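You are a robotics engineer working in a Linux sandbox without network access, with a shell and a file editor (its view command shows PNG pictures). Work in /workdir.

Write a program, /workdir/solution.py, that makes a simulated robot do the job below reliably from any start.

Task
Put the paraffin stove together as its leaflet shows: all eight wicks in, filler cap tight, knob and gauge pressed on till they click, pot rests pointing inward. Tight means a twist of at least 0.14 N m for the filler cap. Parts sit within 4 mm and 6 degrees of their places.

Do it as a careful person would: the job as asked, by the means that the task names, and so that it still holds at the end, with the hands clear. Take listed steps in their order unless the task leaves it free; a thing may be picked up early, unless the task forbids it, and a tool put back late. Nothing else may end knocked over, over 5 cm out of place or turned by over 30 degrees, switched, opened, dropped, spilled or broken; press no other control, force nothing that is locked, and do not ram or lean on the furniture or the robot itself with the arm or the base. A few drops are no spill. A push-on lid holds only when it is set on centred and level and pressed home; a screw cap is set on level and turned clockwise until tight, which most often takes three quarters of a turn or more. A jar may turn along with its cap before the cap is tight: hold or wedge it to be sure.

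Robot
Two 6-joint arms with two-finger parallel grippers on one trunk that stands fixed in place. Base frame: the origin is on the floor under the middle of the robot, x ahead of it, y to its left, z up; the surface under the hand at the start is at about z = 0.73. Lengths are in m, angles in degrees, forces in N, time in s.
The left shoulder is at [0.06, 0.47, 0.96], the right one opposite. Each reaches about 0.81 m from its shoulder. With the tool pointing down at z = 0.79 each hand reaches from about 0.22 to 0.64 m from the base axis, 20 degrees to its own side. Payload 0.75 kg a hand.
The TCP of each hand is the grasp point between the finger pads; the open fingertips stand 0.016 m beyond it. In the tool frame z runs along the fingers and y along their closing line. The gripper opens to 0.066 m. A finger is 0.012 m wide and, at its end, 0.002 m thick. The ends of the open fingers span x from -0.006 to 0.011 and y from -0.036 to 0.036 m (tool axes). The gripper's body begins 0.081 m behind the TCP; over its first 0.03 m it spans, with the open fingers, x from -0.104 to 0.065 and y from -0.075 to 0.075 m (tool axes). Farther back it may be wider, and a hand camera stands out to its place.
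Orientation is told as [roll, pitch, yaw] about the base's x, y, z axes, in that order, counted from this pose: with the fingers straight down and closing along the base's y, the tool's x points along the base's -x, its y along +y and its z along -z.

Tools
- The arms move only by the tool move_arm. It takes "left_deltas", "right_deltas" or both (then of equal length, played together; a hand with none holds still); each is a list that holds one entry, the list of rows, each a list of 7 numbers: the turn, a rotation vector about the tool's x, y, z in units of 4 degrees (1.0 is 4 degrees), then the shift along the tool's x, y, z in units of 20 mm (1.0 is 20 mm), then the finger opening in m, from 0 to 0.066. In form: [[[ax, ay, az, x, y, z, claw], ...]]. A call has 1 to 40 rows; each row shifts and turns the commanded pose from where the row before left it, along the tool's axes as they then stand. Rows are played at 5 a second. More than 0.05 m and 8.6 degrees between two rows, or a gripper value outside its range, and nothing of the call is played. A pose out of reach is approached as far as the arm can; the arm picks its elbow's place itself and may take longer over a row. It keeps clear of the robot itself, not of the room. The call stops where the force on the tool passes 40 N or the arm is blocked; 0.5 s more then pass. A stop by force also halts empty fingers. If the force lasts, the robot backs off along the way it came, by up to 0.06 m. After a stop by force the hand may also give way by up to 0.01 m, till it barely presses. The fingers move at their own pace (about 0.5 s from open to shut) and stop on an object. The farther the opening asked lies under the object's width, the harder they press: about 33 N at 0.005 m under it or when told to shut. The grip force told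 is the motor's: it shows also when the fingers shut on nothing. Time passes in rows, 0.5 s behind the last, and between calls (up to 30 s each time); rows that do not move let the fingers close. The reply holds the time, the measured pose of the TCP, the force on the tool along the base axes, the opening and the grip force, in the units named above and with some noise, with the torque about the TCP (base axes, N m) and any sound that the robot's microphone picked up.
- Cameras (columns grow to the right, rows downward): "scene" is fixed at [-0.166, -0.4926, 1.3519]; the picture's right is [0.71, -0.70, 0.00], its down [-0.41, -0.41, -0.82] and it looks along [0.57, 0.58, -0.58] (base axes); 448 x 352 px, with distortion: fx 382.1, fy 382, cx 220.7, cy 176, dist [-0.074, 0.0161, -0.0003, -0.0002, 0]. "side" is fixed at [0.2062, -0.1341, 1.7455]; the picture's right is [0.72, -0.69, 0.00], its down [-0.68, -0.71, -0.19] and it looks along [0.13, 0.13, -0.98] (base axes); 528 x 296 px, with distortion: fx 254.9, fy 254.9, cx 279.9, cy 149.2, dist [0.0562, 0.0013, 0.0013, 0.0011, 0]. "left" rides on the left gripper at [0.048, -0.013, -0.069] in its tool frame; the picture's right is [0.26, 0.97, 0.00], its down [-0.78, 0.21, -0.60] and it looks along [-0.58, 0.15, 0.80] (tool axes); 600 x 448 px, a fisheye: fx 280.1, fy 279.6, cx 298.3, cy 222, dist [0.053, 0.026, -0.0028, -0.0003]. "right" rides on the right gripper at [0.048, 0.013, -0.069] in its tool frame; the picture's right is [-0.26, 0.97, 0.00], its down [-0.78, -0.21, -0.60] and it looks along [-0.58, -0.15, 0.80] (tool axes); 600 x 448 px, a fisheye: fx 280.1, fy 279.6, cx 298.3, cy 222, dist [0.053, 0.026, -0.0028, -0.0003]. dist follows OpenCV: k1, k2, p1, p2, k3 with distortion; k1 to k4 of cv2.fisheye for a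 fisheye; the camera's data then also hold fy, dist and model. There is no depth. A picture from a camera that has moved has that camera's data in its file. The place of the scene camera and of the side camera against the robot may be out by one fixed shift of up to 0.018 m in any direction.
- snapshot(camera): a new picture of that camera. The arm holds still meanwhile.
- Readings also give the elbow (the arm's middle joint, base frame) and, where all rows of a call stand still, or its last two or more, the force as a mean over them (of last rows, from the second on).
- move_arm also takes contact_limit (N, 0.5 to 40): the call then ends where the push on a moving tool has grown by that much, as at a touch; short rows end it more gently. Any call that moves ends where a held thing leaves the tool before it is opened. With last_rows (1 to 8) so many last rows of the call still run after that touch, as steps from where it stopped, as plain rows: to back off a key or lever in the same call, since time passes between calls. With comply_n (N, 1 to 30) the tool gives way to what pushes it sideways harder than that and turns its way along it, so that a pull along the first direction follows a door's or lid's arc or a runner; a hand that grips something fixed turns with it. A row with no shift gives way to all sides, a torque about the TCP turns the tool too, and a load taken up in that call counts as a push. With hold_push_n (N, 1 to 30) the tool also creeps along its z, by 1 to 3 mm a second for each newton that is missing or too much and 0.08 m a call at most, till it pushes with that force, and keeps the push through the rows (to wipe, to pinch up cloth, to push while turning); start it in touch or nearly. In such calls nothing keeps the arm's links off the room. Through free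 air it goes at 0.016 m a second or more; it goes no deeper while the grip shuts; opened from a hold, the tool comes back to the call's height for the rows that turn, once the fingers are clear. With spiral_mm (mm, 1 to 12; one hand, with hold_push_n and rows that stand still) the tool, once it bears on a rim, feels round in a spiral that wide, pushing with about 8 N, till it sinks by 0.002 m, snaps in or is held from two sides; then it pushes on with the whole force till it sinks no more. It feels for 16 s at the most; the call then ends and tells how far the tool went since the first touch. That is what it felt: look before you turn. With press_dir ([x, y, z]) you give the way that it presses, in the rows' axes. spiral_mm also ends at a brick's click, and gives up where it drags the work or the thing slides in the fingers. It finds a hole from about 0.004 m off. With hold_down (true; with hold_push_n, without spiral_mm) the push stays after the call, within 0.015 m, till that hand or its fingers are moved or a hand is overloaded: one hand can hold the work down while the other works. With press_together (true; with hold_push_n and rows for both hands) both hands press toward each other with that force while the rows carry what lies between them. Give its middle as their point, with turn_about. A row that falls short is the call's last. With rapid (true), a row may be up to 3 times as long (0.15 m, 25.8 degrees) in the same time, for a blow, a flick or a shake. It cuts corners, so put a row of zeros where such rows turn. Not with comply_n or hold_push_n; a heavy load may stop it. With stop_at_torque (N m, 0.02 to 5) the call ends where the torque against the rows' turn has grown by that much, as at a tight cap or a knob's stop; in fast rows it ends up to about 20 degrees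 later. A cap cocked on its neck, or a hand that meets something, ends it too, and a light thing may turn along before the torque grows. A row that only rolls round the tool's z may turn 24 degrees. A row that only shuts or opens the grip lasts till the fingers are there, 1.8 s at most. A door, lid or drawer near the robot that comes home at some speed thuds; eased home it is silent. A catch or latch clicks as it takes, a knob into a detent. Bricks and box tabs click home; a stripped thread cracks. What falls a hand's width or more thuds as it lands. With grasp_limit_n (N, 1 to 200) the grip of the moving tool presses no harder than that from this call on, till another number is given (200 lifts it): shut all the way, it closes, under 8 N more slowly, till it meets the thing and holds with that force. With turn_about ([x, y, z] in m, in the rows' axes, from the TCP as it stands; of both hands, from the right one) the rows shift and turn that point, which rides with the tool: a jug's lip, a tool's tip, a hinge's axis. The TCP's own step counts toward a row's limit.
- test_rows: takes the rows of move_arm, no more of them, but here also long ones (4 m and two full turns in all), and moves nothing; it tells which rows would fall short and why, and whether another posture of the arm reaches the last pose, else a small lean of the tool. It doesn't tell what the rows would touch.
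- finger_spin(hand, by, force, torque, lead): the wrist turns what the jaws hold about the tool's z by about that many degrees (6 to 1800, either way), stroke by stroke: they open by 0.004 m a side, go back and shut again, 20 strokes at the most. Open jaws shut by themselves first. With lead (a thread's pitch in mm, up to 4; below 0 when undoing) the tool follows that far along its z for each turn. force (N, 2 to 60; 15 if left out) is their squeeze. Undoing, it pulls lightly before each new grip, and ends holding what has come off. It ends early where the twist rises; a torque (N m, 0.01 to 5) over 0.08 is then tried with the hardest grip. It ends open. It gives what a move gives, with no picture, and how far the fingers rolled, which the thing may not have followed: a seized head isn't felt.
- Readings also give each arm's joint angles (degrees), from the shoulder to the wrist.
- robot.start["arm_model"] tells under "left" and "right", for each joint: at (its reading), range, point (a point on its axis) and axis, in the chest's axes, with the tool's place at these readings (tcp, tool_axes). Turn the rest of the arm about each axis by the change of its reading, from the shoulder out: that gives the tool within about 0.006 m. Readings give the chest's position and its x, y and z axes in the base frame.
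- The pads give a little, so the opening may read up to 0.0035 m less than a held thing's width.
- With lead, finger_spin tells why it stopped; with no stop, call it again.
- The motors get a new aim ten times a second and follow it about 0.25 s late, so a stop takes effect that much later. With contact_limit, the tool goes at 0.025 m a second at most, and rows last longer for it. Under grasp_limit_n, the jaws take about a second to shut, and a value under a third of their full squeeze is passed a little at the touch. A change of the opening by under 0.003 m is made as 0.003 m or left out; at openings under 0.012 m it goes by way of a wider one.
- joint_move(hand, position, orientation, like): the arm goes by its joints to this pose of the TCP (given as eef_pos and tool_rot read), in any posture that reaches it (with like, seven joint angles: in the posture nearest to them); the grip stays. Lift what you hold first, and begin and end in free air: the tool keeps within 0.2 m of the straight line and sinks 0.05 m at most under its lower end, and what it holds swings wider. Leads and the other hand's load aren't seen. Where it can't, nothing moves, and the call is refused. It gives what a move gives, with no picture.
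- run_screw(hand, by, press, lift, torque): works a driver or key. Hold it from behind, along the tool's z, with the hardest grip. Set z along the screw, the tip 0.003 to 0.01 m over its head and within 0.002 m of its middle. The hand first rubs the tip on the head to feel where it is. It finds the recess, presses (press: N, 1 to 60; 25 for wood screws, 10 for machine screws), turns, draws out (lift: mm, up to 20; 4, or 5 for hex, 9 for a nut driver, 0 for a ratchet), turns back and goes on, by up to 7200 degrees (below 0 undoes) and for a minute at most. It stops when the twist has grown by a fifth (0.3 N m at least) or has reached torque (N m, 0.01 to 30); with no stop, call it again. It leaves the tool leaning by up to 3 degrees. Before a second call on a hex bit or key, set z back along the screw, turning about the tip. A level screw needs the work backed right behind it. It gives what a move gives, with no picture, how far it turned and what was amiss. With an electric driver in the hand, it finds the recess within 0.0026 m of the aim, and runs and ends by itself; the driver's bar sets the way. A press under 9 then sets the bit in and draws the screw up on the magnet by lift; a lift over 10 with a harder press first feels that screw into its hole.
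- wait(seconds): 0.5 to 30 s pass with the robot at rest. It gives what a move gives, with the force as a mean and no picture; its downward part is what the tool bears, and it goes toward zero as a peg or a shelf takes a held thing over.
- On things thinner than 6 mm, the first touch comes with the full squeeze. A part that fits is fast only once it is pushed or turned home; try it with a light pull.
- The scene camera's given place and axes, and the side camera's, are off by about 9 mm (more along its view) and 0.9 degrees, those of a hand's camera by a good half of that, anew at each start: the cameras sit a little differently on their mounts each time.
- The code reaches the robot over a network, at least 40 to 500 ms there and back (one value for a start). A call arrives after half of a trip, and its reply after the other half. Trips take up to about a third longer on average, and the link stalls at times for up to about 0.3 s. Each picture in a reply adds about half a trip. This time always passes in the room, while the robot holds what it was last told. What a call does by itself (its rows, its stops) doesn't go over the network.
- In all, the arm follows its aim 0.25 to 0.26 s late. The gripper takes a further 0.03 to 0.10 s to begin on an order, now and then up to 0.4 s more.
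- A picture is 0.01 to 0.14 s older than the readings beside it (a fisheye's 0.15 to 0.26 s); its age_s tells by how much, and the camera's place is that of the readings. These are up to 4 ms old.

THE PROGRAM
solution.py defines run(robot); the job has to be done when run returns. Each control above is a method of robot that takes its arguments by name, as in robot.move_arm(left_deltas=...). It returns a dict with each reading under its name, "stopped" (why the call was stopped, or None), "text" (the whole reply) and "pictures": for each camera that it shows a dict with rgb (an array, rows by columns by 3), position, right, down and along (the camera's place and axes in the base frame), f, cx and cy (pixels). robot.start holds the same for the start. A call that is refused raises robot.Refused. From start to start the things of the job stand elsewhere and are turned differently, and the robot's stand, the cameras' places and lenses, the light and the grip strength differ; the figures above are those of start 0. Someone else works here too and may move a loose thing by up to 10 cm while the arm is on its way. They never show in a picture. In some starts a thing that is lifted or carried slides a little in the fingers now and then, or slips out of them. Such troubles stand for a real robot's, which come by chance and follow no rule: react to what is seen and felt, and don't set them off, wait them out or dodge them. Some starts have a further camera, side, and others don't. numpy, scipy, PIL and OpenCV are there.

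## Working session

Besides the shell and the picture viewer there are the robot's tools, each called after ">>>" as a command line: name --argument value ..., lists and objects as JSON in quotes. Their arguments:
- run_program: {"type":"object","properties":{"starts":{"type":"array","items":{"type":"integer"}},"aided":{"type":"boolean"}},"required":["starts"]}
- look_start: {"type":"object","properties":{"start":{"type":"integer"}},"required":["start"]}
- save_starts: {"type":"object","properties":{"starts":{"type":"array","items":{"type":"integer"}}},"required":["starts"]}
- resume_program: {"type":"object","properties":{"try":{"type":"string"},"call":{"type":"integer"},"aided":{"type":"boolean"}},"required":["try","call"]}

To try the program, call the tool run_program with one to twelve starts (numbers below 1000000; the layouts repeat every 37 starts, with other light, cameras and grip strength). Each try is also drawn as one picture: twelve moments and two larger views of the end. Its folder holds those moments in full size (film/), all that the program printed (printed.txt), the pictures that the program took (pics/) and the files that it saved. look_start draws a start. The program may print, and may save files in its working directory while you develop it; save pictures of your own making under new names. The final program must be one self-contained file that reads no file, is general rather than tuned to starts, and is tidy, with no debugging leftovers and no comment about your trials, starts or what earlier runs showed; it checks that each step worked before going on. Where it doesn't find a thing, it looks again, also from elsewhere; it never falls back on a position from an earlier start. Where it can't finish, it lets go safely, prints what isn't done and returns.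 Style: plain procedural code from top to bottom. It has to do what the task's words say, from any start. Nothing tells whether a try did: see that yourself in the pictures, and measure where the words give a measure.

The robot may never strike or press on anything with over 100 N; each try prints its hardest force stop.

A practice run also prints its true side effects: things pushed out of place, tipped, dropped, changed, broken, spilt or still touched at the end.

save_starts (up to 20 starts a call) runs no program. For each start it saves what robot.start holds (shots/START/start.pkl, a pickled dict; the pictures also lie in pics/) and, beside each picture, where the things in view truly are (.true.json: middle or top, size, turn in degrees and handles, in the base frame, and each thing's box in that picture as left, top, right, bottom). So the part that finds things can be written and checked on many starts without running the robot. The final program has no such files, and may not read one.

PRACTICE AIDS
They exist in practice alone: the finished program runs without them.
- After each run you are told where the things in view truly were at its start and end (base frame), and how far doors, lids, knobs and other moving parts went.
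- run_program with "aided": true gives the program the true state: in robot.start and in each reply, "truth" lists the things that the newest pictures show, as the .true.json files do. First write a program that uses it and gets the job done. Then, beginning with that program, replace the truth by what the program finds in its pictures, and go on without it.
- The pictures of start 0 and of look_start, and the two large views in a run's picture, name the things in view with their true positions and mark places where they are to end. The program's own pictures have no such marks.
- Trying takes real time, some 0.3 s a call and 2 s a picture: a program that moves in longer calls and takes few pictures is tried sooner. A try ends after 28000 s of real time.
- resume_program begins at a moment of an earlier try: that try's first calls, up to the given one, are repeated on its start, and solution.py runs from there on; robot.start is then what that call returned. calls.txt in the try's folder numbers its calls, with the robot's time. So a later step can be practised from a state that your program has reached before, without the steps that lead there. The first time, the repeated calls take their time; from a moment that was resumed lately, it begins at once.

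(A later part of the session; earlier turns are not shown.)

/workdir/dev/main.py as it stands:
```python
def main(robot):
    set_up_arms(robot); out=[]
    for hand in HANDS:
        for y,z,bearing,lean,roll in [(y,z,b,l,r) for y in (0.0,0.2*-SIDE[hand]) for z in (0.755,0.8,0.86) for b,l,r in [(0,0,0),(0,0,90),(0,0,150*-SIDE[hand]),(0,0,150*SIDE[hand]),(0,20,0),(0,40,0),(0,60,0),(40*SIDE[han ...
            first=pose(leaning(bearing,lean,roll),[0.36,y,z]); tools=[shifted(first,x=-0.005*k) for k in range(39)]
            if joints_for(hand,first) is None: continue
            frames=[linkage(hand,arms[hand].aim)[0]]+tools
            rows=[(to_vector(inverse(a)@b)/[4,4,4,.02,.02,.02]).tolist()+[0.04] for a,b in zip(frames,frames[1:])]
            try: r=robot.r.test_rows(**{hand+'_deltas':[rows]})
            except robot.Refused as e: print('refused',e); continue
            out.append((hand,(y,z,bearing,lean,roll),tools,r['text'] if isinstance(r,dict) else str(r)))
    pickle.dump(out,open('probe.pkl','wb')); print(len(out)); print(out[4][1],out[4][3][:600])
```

```bash
cd /workdir && ls && ls src dev && cat dev/main_mix.py && cat dev/main_all.py && wc -l src/*
```

```text
dev
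final.py
pics
runs
shots
solution.py
src
src_041
src_044
src_045
src_048
start0
v
dev:
__pycache__
arm0.py
build.py
build_dev.py
cal.py
cam.py
collect.py
env.py
fing1.py
fing2.pkl
fing2.py
fr1.py
geo1.pkl
geo1.py
geo2.pkl
geo2.py
geo3.py
geo4.py
geo5.pkl
geo5.py
harness.py
hops.py
kin.py
lay.py
lg.sh
lib.py
main.py
main_all.py
main_drop.py
main_mix.py
main_res.py
main_rests.py
mont.py
plot.py
prof.py
refit.py
reload.py
res.txt
sh.py
show.py
slides.py
stub.py
sub.py
sweep.py
t1.py
t10.py
t11.py
t12.py
t13.py
t14.py
t15.py
t16.py
t17.py
t2.py
t3.py
t4.py
t5.py
t6.py
t7.py
t8.py
t9.py
top.py
vw.py
wk.py
worlds

src:
10_base.py
20_camera.py
30_calib.py
40_parts.py
45_survey.py
50_motion.py
60_plan.py
70_carry.py
80_tank.py
90_job.py
# starts >= 1000: sleeves, shield and rests only, with drops on the way
if START>=1000:
    def assemble():
        survey(); lay_out_seats(); CHECKPOINT("surveyed"); persist(bring_tank)
        for seat in world.seats:
            if seat.kind in ("inner sleeve","outer sleeve","heat shield","pot rest"):
                CHECKPOINT(seat.kind); persist(mount, [part for part in world.parts if part.kind == seat.kind])
    import collections
    _pick=pick; _n=collections.Counter(); _rng=np.random.default_rng(START); _armed=[None]; _send=send
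    def pick(part,hand,hold):
        _pick(part,hand,hold); _n[part.kind]+=1
        if (part.kind,_n[part.kind]) in [('inner sleeve',1),('inner sleeve',2),('outer sleeve',1),('heat shield',1),('pot rest',1),('pot rest',5)] and not lying(part.pose): _armed[0]=hand
    def send(hand,aims,grip=None,**o):
        if _armed[0]!=hand or len(aims)<10: return _send(hand,aims,grip,**o)
        _armed[0]=None; arm=arms[hand]; k=int(_rng.integers(2,6)); aims=aims[:k+2]; LOG('DROP',arm.load.kind,k)
        frames=[linkage(hand,j)[0] for j in [arm.aim,*aims]]
        rows=[(to_vector(inverse(a)@b)/[4,4,4,.02,.02,.02]).tolist()+[0.0 if i<k else min(arm.width+0.012,OPEN)] for i,(a,b) in enumerate(zip(frames,frames[1:]))]
        reply=dict(world.robot.move_arm(**{hand+'_deltas':[rows]})); take_readings(reply); anchor(hand); reply['stopped']='dropped'; return reply
def main(robot): _run(robot)
def main(robot): _run(robot)
   247 src/10_base.py
   246 src/20_camera.py
   139 src/30_calib.py
   218 src/40_parts.py
   138 src/45_survey.py
   233 src/50_motion.py
   103 src/60_plan.py
   423 src/70_carry.py
   150 src/80_tank.py
   347 src/90_job.py
  2244 total
```

```bash
cd /workdir && cp dev/main_all.py dev/main.py && cat dev/build_dev.py dev/build.py dev/stub.py && cat dev/harness.py
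```

```text
# a self-contained solution.py that still writes the logs
import glob
h=open('/workdir/dev/harness.py').read().split('def resume(robot,path)')
src=''.join(open(f).read() for f in sorted(glob.glob('/workdir/src/*.py')))
s=h[0].replace("sys.path.insert(0,'/workdir/dev')\n","").replace("for _f in sorted(glob.glob('/workdir/src/*.py')): exec(compile(open(_f).read(),_f,'exec'))\n",src+'\n')
s=s.replace("exec(open('/workdir/dev/main.py').read(),globals()); main(robot)","_run(robot)")
s+=h[1][h[1].index('_take=take_readings'):h[1].index('def resume_call')]+h[1][h[1].index('def in_tank'):]
assert '/workdir' not in s; compile(s,'s','exec'); open('/workdir/solution.py','w').write(s)
import glob,re
s=''.join(open(f).read() for f in sorted(glob.glob('/workdir/src/*.py')))
s=''.join(l for l in s.splitlines(True) if not l.rstrip().endswith('#dev'))
open('/workdir/final.py','w').write(s); compile(s,'final','exec'); print(len(s.splitlines()),'lines', [w for w in ('LOG','SHOW(','TRUTH','CHECKPOINT') if w in s])
import sys
sys.path.insert(0,'/workdir/dev')
from harness import run
import glob,pickle,sys,time,os,re,traceback,json
sys.path.insert(0,'/workdir/dev')
_calls=[0]; _log=open('log.txt','w'); _truth=[None]; _clock=[0.0]
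def _fmt(x):
    if isinstance(x,np.ndarray): return np.array2string(x,precision=3 if np.abs(x).max(initial=0)<1 else 1,suppress_small=True,max_line_width=300).replace('\n','')
    return str(x)
def LOG(*a): print('%4d'%_calls[0],*[_fmt(x) for x in a],file=_log,flush=True)
def SOUND(r):
    m=re.findall(r'(?i)(?:sound|heard|microphone)[^\n]*',r['text']); return ' '.join(m)+(' STOP '+str(r['stopped']) if r['stopped'] else '')
def SHOW(view,frame,outline_from,tag):
    scale=2; crop=360
    im=cv2.resize(np.ascontiguousarray(view.rgb[...,::-1]),None,fx=scale,fy=scale,interpolation=cv2.INTER_CUBIC)
    U=pixels_of(view,apply(frame,outline_from(apply(inverse(frame),view.camera[:3,3]),view)[:,:3])); F=sample(view.free,U)>0.5
    if not len(U): return
    for u,f in zip(U,F): cv2.circle(im,tuple(((u+0.5)*scale-0.5).round().astype(int).tolist()),1,(0,0,255) if f else (255,120,0),-1)
    crop=int(np.clip(np.ptp(U,axis=0).max()*scale*1.25,300,im.shape[0]))
    c=((U.min(0)+U.max(0))/2*scale).astype(int); x0=int(np.clip(c[0]-crop//2,0,im.shape[1]-crop)); y0=int(np.clip(c[1]-crop//2,0,im.shape[0]-crop))
    os.makedirs('show',exist_ok=True); cv2.imwrite('show/%04d_%s.jpg'%(getattr(view,'call',_calls[0]),tag),im[y0:y0+crop,x0:x0+crop])
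def CHECKPOINT(name):
    os.makedirs('ck',exist_ok=True)
    pickle.dump((_calls[0],dict(arms),{k:v for k,v in vars(world).items() if k!='robot'}),open('ck/%04d_%s.pkl'%(_calls[0],name.replace(' ','_')),'wb'))
def TRUTH(kind,frame):
    """true centre minus believed, mm"""
    names={'wick':'stove wick','tank':'stove tank'}; c=apply(frame,{'tank':[0,0,.05],'pot rest':[.0225,0,.074],'flame spreader':[0,0,.013]}.get(kind) or [0,0,SHAPES[kind].height/2])
    T=[t for t in (_truth[0] or []) if t['name']==names.get(kind,kind) or (kind in('cap','gauge','knob') and kind in t['name'])]
    if not T: return ''
    t=min(T,key=lambda t:length(t['centre']-c)); return 'truth-est %s tilt %s'%(_fmt((t['centre']-c)*1000),t['tilt'])
for _f in sorted(glob.glob('/workdir/src/*.py')): exec(compile(open(_f).read(),_f,'exec'))
_as_view=as_view
def as_view(hand,picture):
    v=_as_view(hand,picture); v.call=_calls[0]; os.makedirs('views',exist_ok=True)
    keep={k:x for k,x in vars(v).items() if k not in('colour','shades','free','rgb')}; keep['truth']=_truth[0]
    keep['png']=cv2.imencode('.png',np.ascontiguousarray(v.rgb))[1]
    pickle.dump((keep,dict(arms),{k:x for k,x in vars(world).items() if k not in('robot','views')}),open('views/%04d.pkl'%_calls[0],'wb')); return v
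class Proxy:
    def __init__(s,r): s.r=r; s.start=r.start; s.Refused=r.Refused; s.f=open('texts.txt','w')
    def __getattr__(s,n):
        f=getattr(s.r,n)
        def call(**k):
            r=f(**k); _calls[0]+=1; _clock[0]=r.get('clock',_clock[0])
            if n=='snapshot': _truth[0]=r.get('truth')
            else:
                print('#',_calls[0],n,{a:b for a,b in k.items() if 'deltas' not in a},r.get('text'),file=s.f,flush=True)
                if SOUND(r): LOG('   !!',SOUND(r))
            return r
        return call
_run=globals().get('run')
def run(robot):
    t0=time.process_time(); robot=Proxy(robot)
    try: exec(open('/workdir/dev/main.py').read(),globals()); main(robot)
    except Exception as e: LOG(traceback.format_exc()); print('EXC',repr(e))
    print('calls',_calls[0],'clock',_clock[0],'cpu %.0f'%(time.process_time()-t0))
def resume(robot,path):
    n,a,w=pickle.load(open(glob.glob('/workdir/runs/'+path+'*')[0],'rb')); _calls[0]=n; arms.update(a); vars(world).update(w); world.robot=robot
def resume_view(robot,run,n):
    v,a,w=pickle.load(open('/workdir/runs/%s/views/%04d.pkl'%(run,n),'rb')); _calls[0]=n; arms.update(a); vars(world).update(w); world.robot=robot
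def true_of(name,cam='scene'):
    r=world.robot.snapshot(camera=cam); return [t for t in r['truth'] if t['name']==name]
START=int(os.getcwd().split('start')[-1].split('_')[0]) if 'start' in os.getcwd() else -1
_take=take_readings; _states=open('states.pkl','wb')
def _state(): return dict(arms),{k:v for k,v in vars(world).items() if k not in('robot','views')}
def take_readings(reply):
    _take(reply); pickle.dump((_calls[0],*_state()),_states); _states.flush()
def resume_call(robot,run,n):
    f=open('/workdir/runs/%s/states.pkl'%run,'rb')
    while True:
        k,a,w=pickle.load(f)
        if k==n: break
    _calls[0]=n; arms.update(a); vars(world).update(w); world.robot=robot
def in_tank(hand): return apply(inverse(world.tank),(tool_now(hand)@arms[hand].held)[:3,3])*1000
```

```bash
cd /workdir && cat src/10_base.py src/20_camera.py
```

```text
"""Puts the paraffin stove together with two arms, guided by the hand cameras."""
from contextlib import suppress
from types import SimpleNamespace as Record

import cv2
import numpy as np
from scipy import ndimage
from scipy.linalg import block_diag
from scipy.optimize import least_squares, nnls
from scipy.sparse.csgraph import dijkstra
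from scipy.spatial.transform import Rotation

# Lengths are in m and angles in degrees. A pose is a 4 x 4 matrix.
TABLE = 0.73
HANDS = ("left", "right")
OTHER = {"left": "right", "right": "left"}
SIDE = {"left": -1, "right": 1}
SHOULDER = {"left": np.array([0.06, 0.47, 0.96]), "right": np.array([0.06, -0.47, 0.96])}
DOWN = np.diag([-1.0, 1.0, -1.0])
FLANGE = np.array([[0.0, 0, 1], [0, 1, 0], [-1, 0, 0]])
JOINT_LOW = np.array([-170, -95, 14, -165, 12, -168])
JOINT_HIGH = np.array([170, 68, 170, 165, 121, 168])
STIFFNESS = np.array([4.5, 4.5, 7.0, 1.3, 2.6, 0.25])  # N m for each degree
OPEN = 0.066

arms = {}
world = Record(parts=[], racks={}, holes=[], seats=[], tank=None, back=1.0, clicks=0, wanted=None)


class Trouble(Exception):
    """A step did not work out; its caller may try again."""


# ---------------------------------------------------------------- geometry

def turn(axis, angle):
    c, s = np.cos(np.radians(angle)), np.sin(np.radians(angle))
    if axis == "x":
        return np.array([[1, 0, 0], [0, c, -s], [0, s, c]])
    if axis == "y":
        return np.array([[c, 0, s], [0, 1, 0], [-s, 0, c]])
    return np.array([[c, -s, 0], [s, c, 0], [0, 0, 1]])


def pose(rotation=np.eye(3), place=(0, 0, 0)):
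    result = np.eye(4)
    result[:3, :3], result[:3, 3] = rotation, place
    return result


def inverse(frame):
    return pose(frame[:3, :3].T, -frame[:3, :3].T @ frame[:3, 3])


def apply(frame, points):
    return np.asarray(points) @ frame[:3, :3].T + frame[:3, 3]


def shifted(frame, x=0.0, y=0.0, z=0.0):
    return pose(place=(x, y, z)) @ frame


def from_vector(vector):
    """The pose for a rotation vector in degrees followed by a shift."""
    return pose(Rotation.from_rotvec(vector[:3], degrees=True).as_matrix(), vector[3:])


def pivoted(frame, axes, point):
    """A pose turned, in its own frame, about one of its points."""
    return frame @ pose(axes, point - axes @ np.asarray(point, float))


def to_vector(frame):
    return np.r_[Rotation.from_matrix(frame[:3, :3]).as_rotvec(degrees=True), frame[:3, 3]]


def length(vector):
    return np.linalg.norm(vector, axis=-1)


def unit(vector):
    return vector / (length(vector)[..., None] + 1e-12)


def heading(vector):
    return np.degrees(np.arctan2(vector[1], vector[0]))


def wrap(angle, period=360):
    return (angle + period / 2) % period - period / 2


def leaning(bearing, lean, roll=0.0):
    """Tool axes with the fingers tipped from straight down toward a bearing."""
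    return turn("z", bearing) @ turn("y", -lean) @ DOWN @ turn("z", roll)


# ---------------------------------------------------------------- the arms

def linkage(hand, joints):
    """The tool's pose, and a point and the axis of each joint."""
    side, shoulder = SIDE[hand], SHOULDER[hand]
    upper = turn("z", side * joints[0]) @ turn("y", joints[1])
    elbow = shoulder + upper @ [0.06, 0, 0.3]
    lower = upper @ turn("y", joints[2] - 90)
    wrist = elbow + 0.3 * lower[:, 0]
    bent = lower @ turn("x", side * joints[3]) @ turn("y", joints[4])
    tool = pose(bent @ turn("x", side * joints[5]) @ FLANGE, wrist + 0.2 * bent[:, 0])
    axes = [[0, 0, side], upper[:, 1], upper[:, 1], side * lower[:, 0], bent[:, 1], side * bent[:, 0]]
    return tool, np.array([shoulder, shoulder, elbow, wrist, wrist, wrist]), np.array(axes)


def solve_joints(hand, tool):
    """The elbow-up joint angles for a tool pose, or None where the arm is too short."""
    side = SIDE[hand]
    wrist = tool[:3, 3] - 0.2 * tool[:3, 2] - SHOULDER[hand]
    upper, lower, span = np.hypot(0.06, 0.3), 0.3, length(wrist)
    if not 0.05 < span < upper + lower:
        return None
    rise = np.arcsin(wrist[2] / span)
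    up = np.degrees(rise + np.arccos((upper ** 2 + span ** 2 - lower ** 2) / (2 * upper * span)))
    fore = np.degrees(rise - np.arccos((lower ** 2 + span ** 2 - upper ** 2) / (2 * lower * span)))
    lift = 90 - up - np.degrees(np.arctan(0.2))
    rest = (turn("z", heading(wrist)) @ turn("y", -fore)).T @ tool[:3, :3] @ FLANGE.T
    swing, bend, roll = np.degrees([np.arctan2(rest[1, 0], -rest[2, 0]), np.arccos(np.clip(rest[0, 0], -1, 1)),
                                    np.arctan2(rest[0, 1], rest[0, 2])])
    return np.array([side * heading(wrist), lift, 90 - lift - fore, side * swing, bend, side * roll])


def true_tool(hand, joints):
    """Where the tool really is at these readings of the joints."""
    arm = arms[hand]
    return shifted(linkage(hand, joints + arm.offset)[0], *arm.shift)


def tool_now(hand):
    return true_tool(hand, arms[hand].joints)


def joints_for(hand, tool):
    """The readings at which the tool really is at this pose, or None where it is out of reach."""
    arm = arms[hand]
    joints = solve_joints(hand, shifted(tool, *-arm.shift))
    if joints is None:
        return None
    joints = joints - arm.offset
    return joints if np.all((JOINT_LOW < joints) & (joints < JOINT_HIGH)) else None


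def take_readings(reply):
    world.clicks += "heard: snap" in reply.get("text", "")
    for hand, arm in arms.items():
        axes = Rotation.from_euler("xyz", reply[hand + "_tool_rot"], degrees=True).as_matrix() @ DOWN
        arm.joints = solve_joints(hand, pose(axes, reply[hand + "_eef_pos"]))
        arm.width = reply[hand + "_grip_width"]
        arm.force = np.array(reply[hand + "_wrist_force"])


def set_up_arms(robot):
    world.robot = robot
    for hand in HANDS:
        side = SIDE[hand]
        axes = np.array([[-0.256 * side, 0.9667, 0], [-0.776, -0.2056 * side, -0.5963], [-0.5764, -0.1526 * side, 0.8027]])
        mount = pose(Rotation.from_matrix(axes.T).as_matrix(), [0.048, 0.013 * side, -0.069])
        arms[hand] = Record(offset=np.zeros(6), shift=np.zeros(3), mount=mount, grey=np.full(3, 150.0), grip=OPEN, load=None,
                            lag=np.array([[-0.13, -2.55, -0.35, -0.2, -0.1, -0.3], [0.1, -0.5, 0.0, 0.15, 0.05, -0.2]]))
    take_readings(robot.start)
    for hand in HANDS:
        anchor(hand)


def anchor(hand):
    """Makes the commanded pose known exactly, by an absolute move to where the tool is."""
    arm = arms[hand]
    arm.aim, tool = arm.joints, linkage(hand, arm.joints)[0]
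    angles = Rotation.from_matrix(tool[:3, :3] @ DOWN).as_euler("xyz", degrees=True)
    before = arm.joints  #dev
    with suppress(world.robot.Refused):
        take_readings(world.robot.joint_move(hand=hand, position=tool[:3, 3].tolist(), orientation=angles.tolist(),
                                             like=np.insert(arm.aim, 2, 0).tolist()))
    LOG("   anchor", hand, arm.joints - before if arm.joints is not before else "refused")  #dev


def send(hand, aims, grip=None, **options):
    """Plays a list of commanded joint angles, one row each, and returns the last reply."""
    arm = arms[hand]
    arm.grip = arm.grip if grip is None else float(np.clip(grip, 0, OPEN))
    frames = [linkage(hand, joints)[0] for joints in [arm.aim, *aims]]
    rows = [(to_vector(inverse(a) @ b) / [4, 4, 4, 0.02, 0.02, 0.02]).tolist() + [arm.grip]
            for a, b in zip(frames, frames[1:])]
    arm.aim = aims[-1]
    for first in range(0, len(rows), 40):
        reply = dict(world.robot.move_arm(**{hand + "_deltas": [rows[first:first + 40]]}, **options))
        take_readings(reply)
        if not reply["stopped"] and hand + " hand out of reach" in reply["text"]:
            reply["stopped"] = "it fell short"
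        if reply["stopped"]:
            anchor(hand)
            break
    return reply


def in_rows(hand, start, corners, step=0.035, angle=7.0):
    """Cuts a path of joint angles into steps that fit into a row."""
    aims = []
    for end in corners:
        frames = [linkage(hand, start + (end - start) * share)[0] for share in np.linspace(0, 1, 6)]
        moves = np.array([to_vector(inverse(a) @ b) for a, b in zip(frames, frames[1:])])
        count = int(np.ceil(5 * max(length(moves[:, :3]).max() / angle, length(moves[:, 3:]).max() / step, 0.1)))
        aims += [start + (end - start) * k / count for k in range(1, count + 1)]
        start = end
    return aims


def joint_lags(hand, joints):
    """How far each joint stays behind its command when it turns backward and forward."""
    reach = length(linkage(hand, joints)[1][3, :2] - SHOULDER[hand][:2])
    return arms[hand].lag + np.outer([-5.0, -2.5], [0, reach - 0.48, 0, 0, 0, 0])


def follow(hand, corners, step=0.035, grip=None, free=True, **options):
    """Moves through these joint angles, leading each joint by its friction; free moves refine that lead."""
    arm = arms[hand]
    path = in_rows(hand, arm.joints, corners, step)
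    aims, way = [], np.zeros(6)
    for before, joints in zip([arm.joints] + path, path):
        change = joints - before
        way = np.where(np.abs(change) * len(path) > [0.02, 0.06, 0.05, 0.1, 0.1, 0.3], np.sign(change), way)
        back, forth = joint_lags(hand, joints)
        aims.append(joints + (forth + back) / 2 + way * (forth - back) / 2)
    aims += [aims[-1] + [0, 0, 0, 0, 0, 1.6]] * free + [aims[-1]] * 3
    reply = send(hand, in_rows(hand, arm.aim, aims, min(2 * step, 0.048), 8.4), grip, **options)
    if free and (reply["stopped"] or np.abs(path[-1] - arm.joints).max() > 6):
        raise Trouble("the %s arm was stopped: %s" % (hand, reply["stopped"] or "it is off its way"))
    if free:
        arm.lag += np.clip(0.45 * (path[-1] - arm.joints), -0.3, 0.3) * [way < 0, way > 0]
    return reply


def creep(hand, change):
    """Turns the joints a little further, so gently that they do not overshoot."""
    return send(hand, [arms[hand].aim + change * share for share in (0.25, 0.6, 0.9, 1, 1)])


def set_grip(hand, opening, **options):
    return send(hand, [arms[hand].aim] * 3, opening, **options)


# ---------------------------------------------------------------- pictures

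# Colours as lightness, log(red / green) and log(green / blue), against the burner plate's grey.
TINTS = {"brass": ((-0.1, 0.22, 0.85), (2.0, 0.2, 0.38)), "green": ((-0.3, -0.45, 0.2), (1.0, 0.26, 0.25)),
         "red": ((-0.15, 0.85, 0.08), (1.0, 0.4, 0.3)), "white": ((0.45, 0.03, 0.06), (0.4, 0.1, 0.12)),
         "black": ((-0.6, 0.02, -0.03), (0.5, 0.13, 0.16)), "soot": ((-0.75, 0.09, 0.05), (0.4, 0.16, 0.2)),
         "steel": ((-0.28, 0.08, 0.08), (0.5, 0.16, 0.24)), "orange": ((0.2, 0.45, 0.35), (0.7, 0.28, 0.3))}
# Which way the colour changes on crossing an edge into the thing; "any" takes every change.
STEPS = {"any": (0, 0, 0), "dark": (-1, 0, 0), "light": (1, 0, 0), "brass": (0, 0.4, 0.9), "red": (0, 1, 0)}

# A finger's corners in mm: across, out from its pad, and along the tool.
FINGER = np.array([[-2.3, 0, 16], [8.5, 0, 16], [8.5, 2.2, 16], [-2.3, 2.2, 16], [16.7, 4, -25], [16.7, 20, -25],
                   [-16, 4, -25], [-16, 20, -25], [-26, 7, -54], [-26, 24, -54], [19, 6, -40], [19, 25, -40]])
KNUCKLE = np.array([[x, out, z] for out in (6, 30) for x, z in ((19, -37), (28, -48), (29, -58), (19, -64), (-18, -62))])
FINGER_LINES = [((-1.56, 0, 14), (-24.25, 6.33, -48), (-1, 0, 0), 24, 7),
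                ((8.88, 2.65, 14), (16.66, 19.82, -25), (0, 1, 0.4), 20, -99),
                ((0, -0.18, 15.42), (7, -0.22, 15.38), (0, 0, 1), 4, 15),
                ((5, 6.27, -56.28), (14, 6.25, -56.28), (0, 0, 1), 6, 38),
                ((7.8, 4.76, -30), (10.07, 5.96, -42), (-1, 0, 0), 6, 38)]


def on_finger(points, width, side):
    return (np.asarray(points) / 1000 + [0, width / 2, 0]) * [1, side, 1]


def project(view, points):
    """Pixels of points given in the camera's frame."""
    radius = length(points[..., :2]) + 1e-12
    angle = np.arctan2(radius, points[..., 2])
    scale = angle * (1 + sum(float(k) * (angle * angle) ** n for n, k in enumerate(view.dist, 1))) / radius
    return view.centre + view.focal * points[..., :2] * scale[..., None]


def pixels_of(view, points):
    return project(view, apply(inverse(view.camera), points))


def sample(image, pixels):
    """The image's values at pixels of any array shape; zero outside of it."""
    flat = pixels.reshape(-1, 2).astype(np.float32)
    rows = np.resize(flat, (len(flat) // 1000 + 1, 1000, 2))
    values = cv2.remap(image, rows[..., 0], rows[..., 1], cv2.INTER_LINEAR)
    return values.reshape(-1, *image.shape[2:])[:len(flat)].reshape(pixels.shape[:-1] + image.shape[2:])


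def filled(view, corners):
    """Which pixels a convex body with these corners covers."""
    between = corners[:, None, None] + np.linspace(0, 0.5, 5)[:, None] * (corners[None, :, None] - corners[:, None, None])
    pixels = pixels_of(view, between.reshape(-1, 3))
    mask = np.zeros(view.rgb.shape[:2], np.uint8)
    return cv2.fillConvexPoly(mask, cv2.convexHull(pixels.round().astype(np.int32)), 1)


def under_fingers(view, tool, width):
    """Which pixels the fingers of a hand cover."""
    return np.any([filled(view, apply(tool, on_finger(corners, width, side))) for side in (-1, 1) for corners in (FINGER, KNUCKLE)], axis=0)


def refresh(view):
    """Brings a view up to date with the calibration: its place, its colours and what the fingers leave free."""
    arm = arms[view.hand]
    view.tool = true_tool(view.hand, view.joints)
    view.camera = view.tool @ arm.mount
    rgb = view.rgb.astype(np.float32) / arm.grey.astype(np.float32)
    channels = np.float32([[1 / 3, 1, 0], [1 / 3, -1, 1], [1 / 3, 0, -1]])
    view.shades, view.colour = rgb @ channels, np.log(rgb + 0.07) @ channels
    rows, columns = np.indices(view.rgb.shape[:2])
    hidden = np.hypot(columns - view.centre[0], rows - view.centre[1]) > 326
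    hidden[[0, -1]] = hidden[:, [0, -1]] = True
    hidden |= under_fingers(view, view.tool, view.width)
    view.free = 1 - cv2.dilate(hidden.astype(np.float32), np.ones((5, 5)))
    return view


def as_view(hand, picture):
    arm = arms[hand]
    return refresh(Record(hand=hand, rgb=picture["rgb"], joints=arm.joints, width=arm.width, dist=picture["dist"],
                          focal=np.array([picture["f"], picture["fy"]]), centre=np.array([picture["cx"], picture["cy"]])))


def snap(hand):
    return as_view(hand, world.robot.snapshot(camera=hand)["pictures"][hand])


def likeness(colour, tint):
    """From 0 to 1, how much each pixel looks like a tint, given by its name or by its middle and spread."""
    middle, spread = TINTS[tint] if isinstance(tint, str) else tint
    return 1 / (1 + (((colour - np.float32(middle)) / np.float32(spread)) ** 2).sum(axis=-1) ** 2)


# ---------------------------------------------------------------- fitting outlines to pictures
# An outline has a row for each point on an edge: place, direction along, direction outward, colour step.

def arc(middle, radius, step, count, first=0.0, last=360.0, outward=1):
    angles = np.radians(first + (last - first) * (np.arange(count) + 0.5) / count)
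    out = np.stack([np.cos(angles), np.sin(angles), 0 * angles], axis=1)
    return np.hstack([middle + radius * out, out @ turn("z", 90).T, outward * out, np.tile(STEPS[step], (count, 1))])


def line(start, end, outward, step, count):
    start, end = np.asarray(start, float), np.asarray(end, float)
    places = start + np.outer((np.arange(count) + 0.5) / count, end - start)
    return np.hstack([places, np.tile([*unit(end - start), *outward, *STEPS[step]], (count, 1))])


def edge_strengths(view, to_camera, outline, reach):
    """For each point: its pixel, its normal, and how strong an edge there is at offsets along that normal."""
    pixels, along, out = (project(view, apply(to_camera, outline[:, :3] + 1e-4 * step))
                          for step in (0, outline[:, 3:6], outline[:, 6:9]))
    along = unit(along - pixels)
    normals = along[:, ::-1] * [1, -1]
    normals *= np.sign(((out - pixels) * normals).sum(axis=1))[:, None]
    offsets = np.arange(-reach - 2, reach + 2.01, 0.25)
    spots = pixels[:, None] + offsets[:, None] * normals[:, None]
    profile = sum(sample(view.shades, spots + k * along[:, None]) for k in (-1, 0, 1)) / 3
    slope = -4 * ndimage.gaussian_filter1d(profile, 2.5, axis=1, order=1)
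    steps = outline[:, None, 9:]
    strength = np.where(steps.any(axis=2), (slope * steps).sum(axis=2), length(slope))
    seen = ndimage.minimum_filter1d(sample(view.free, spots), 9, axis=1) > 0.5
    return pixels, normals, offsets[8:-8], (strength * seen)[:, 8:-8], seen[:, len(offsets) // 2]


def edge_misses(view, to_camera, outline, reach, near):
    """How far each visible point lies from the strongest edge by it, and how that changes with its pose.

    The unit is a pixel, or for points nearer than near what a pixel would cover there.
    """
    pixels, normals, offsets, strength, seen = edge_strengths(view, to_camera, outline, reach)
    best = np.clip((strength * (1 - 0.4 * (offsets / reach) ** 2)).argmax(axis=1), 1, len(offsets) - 2)
    before, peak, after = (strength[np.arange(len(best)), best + k] for k in (-1, 0, 1))
    found = (peak > 0.018) & (peak > 0.97 * np.maximum(before, after))
    misses = offsets[best] + np.clip(0.125 * (before - after) / np.minimum(before - 2 * peak + after, -1e-9), -0.3, 0.3)
    nudges = np.diag([0.01] * 3 + [1e-5] * 3)
    slopes = [((project(view, apply(to_camera @ from_vector(nudge), outline[:, :3])) - pixels) * normals).sum(axis=1)
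              / nudge.sum() for nudge in nudges]
    scale = np.maximum(near / length(apply(to_camera, outline[:, :3])), 1)
    return (misses / scale)[found], (slopes / scale).T[found], np.count_nonzero(seen | found)


def fit_outline(views, outline_from, guess, spread, reaches=(6, 5, 4, 3, 2, 1.5), start=None, pivot=(0, 0, 0), rough=False):
    """The pose near the guess at which a thing's outline lies on the edges in these views.

    spread gives the doubt about the guess: three turns about the pivot and three shifts, along the thing's own axes.
    A rough outline may be a little too large or too small, and is trusted less where the camera is near.
    Returns the pose, the share of the visible points that lie on an edge, their number and what they tell.
    """
    lever = np.eye(6)
    lever[3:, :3] = np.radians(np.cross(np.eye(3), pivot)).T
    frame, prior = guess if start is None else start, block_diag(lever.T @ np.diag(1 / np.square(spread)) @ lever, 3 if rough else 1e6)
    for reach in reaches:
        found = []
        for view in views:
            to_camera = inverse(view.camera) @ frame
            found.append(edge_misses(view, to_camera, outline_from(inverse(to_camera)[:3, 3], view), reach, 0.17 * rough))
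        misses, slopes = (np.concatenate([each[k] for each in found]) for k in (0, 1))
        slopes, gone, change = np.c_[slopes, np.ones(len(slopes))], np.r_[to_vector(inverse(guess) @ frame), 0], np.zeros(7)
        for width in (1.0, 0.5, 0.3, 0.2, 0.2, 0.2):
            weights = 4 / (1 + ((misses - slopes @ change) / (width * reach)) ** 2)
            told = slopes.T @ (slopes * weights[:, None])
            change = np.linalg.solve(told + prior, slopes.T @ (weights * misses) - prior @ gone)
        frame = frame @ from_vector(change[:6])
    count = np.count_nonzero(np.abs(misses - slopes @ change) < 0.7)
    return Record(pose=frame, share=count / max(sum(each[2] for each in found), 1), count=count, told=told[:6, :6])


def best_of(views, outline_from, frames):
    """Of several poses, the one whose outline lies on the strongest edges."""
    totals = np.zeros(len(frames))
    for view in views:
        outline = outline_from(apply(inverse(frames[len(frames) // 2]), view.camera[:3, 3]), view)
        to_cameras = inverse(view.camera) @ np.array(frames)
        pixels, out = (project(view, np.einsum("fij,pj->fpi", to_cameras[:, :3, :3], outline[:, :3] + 1e-4 * step)
                               + to_cameras[:, None, :3, 3]) for step in (0, outline[:, 6:9]))
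        soft, across = cv2.GaussianBlur(view.shades, (0, 0), 1.2), 2.5 * unit(out - pixels)
        change = sample(soft, pixels - across) - sample(soft, pixels + across)
        steps = outline[:, 9:]
        strength = np.where(steps.any(axis=1), (change * steps).sum(axis=2), length(change))
        totals += (np.clip(strength, 0, 0.4) * sample(view.free, pixels)).sum(axis=1)
    return frames[totals.argmax()]


def grid(*axes):
    return np.stack(np.meshgrid(*axes, indexing="ij"), axis=-1).reshape(-1, len(axes))


# ---------------------------------------------------------------- searching level planes

CELL = 0.002


def axes_round(middle, half):
    return [np.arange(m - h, m + h, CELL) for m, h in zip(middle[:2], np.broadcast_to(half, 2))]


def from_above(view, image, xs, ys, height):
    """An image of a view laid out on a level plane, and how well the view sees each spot: best from straight above."""
    spots = apply(inverse(view.camera), grid(xs, ys, [height]).reshape(len(xs), len(ys), 3)).astype(np.float32)
    pixels = project(view, spots)
    steep = np.float32(view.camera[2, 3] - height) / length(spots)
    return sample(image, pixels), sample(view.free, pixels) * ((steep > 0.53) & (spots[..., 2] > 0)) * steep ** 4


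def stamp(spots, radius):
    """A filter kernel that takes the mean over discs round these spots."""
    size = int(np.ceil((np.abs(spots[:, :2]).max() + radius) / CELL))
    cells = grid(*[np.arange(-size, size + 1) * CELL] * 2)
    inside = np.clip((radius - length(cells[:, None] - spots[:, :2]).min(axis=1)) / CELL + 0.5, 0, 1)
    return (inside / inside.sum()).reshape(2 * size + 1, -1).astype(np.float32)


def filtered(image, kernel):
    return cv2.filter2D(image.astype(np.float32), -1, kernel.astype(np.float32), borderType=cv2.BORDER_CONSTANT)


def peaks(match, xs, ys, count=1):
    """The highest peaks of a map, each with its place on the table."""
    rows, columns = np.nonzero(match == ndimage.maximum_filter(match, 7))
    return [(match[rows[k], columns[k]], np.array([xs[rows[k]], ys[columns[k]], TABLE]))
            for k in np.argsort(-match[rows, columns])[:count]]


def edge_map(views, xs, ys, height):
    """The edges on which these views agree on a level plane, as complex numbers with twice the angle of their normals."""
    edges, seen = 0, 0.2
    for view in views:
        shades, free = from_above(view, view.shades, xs, ys, height)
        slope = np.gradient(shades, axis=0) + 1j * np.gradient(shades, axis=1)
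        doubled = (slope ** 2).sum(axis=2)
        edges, seen = edges + free * doubled / (np.abs(doubled) + 0.004), seen + free
    return edges / seen


def edge_match(edges, outline, width=CELL):
    """How well a map of edges shows a level outline round each spot."""
    steps = CELL * np.arange(size := -int((np.abs(outline[:, :2]).max() + width) / CELL), 1 - size)
    distances = length(grid(steps, steps)[:, None] - outline[:, :2])
    weights = np.clip(1 - distances.min(axis=1) / width, 0, 1)
    kernel = (weights * (outline[distances.argmin(axis=1), 6:8] @ [1, 1j]) ** 2 / weights.sum()).reshape(len(steps), -1)
    return filtered(edges.real, kernel.real) + filtered(edges.imag, kernel.imag)


def mean_likeness(views, tint, xs, ys, height):
    """How much each spot of a plane looks like a tint in all the views that see it."""
    maps, seen = np.array([from_above(view, likeness(view.colour, tint), xs, ys, height) for view in views]).swapaxes(0, 1)
    return ((np.sqrt(np.maximum(maps, 0)) * seen).sum(axis=0) / (seen.sum(axis=0) + 0.1)) ** 2
```

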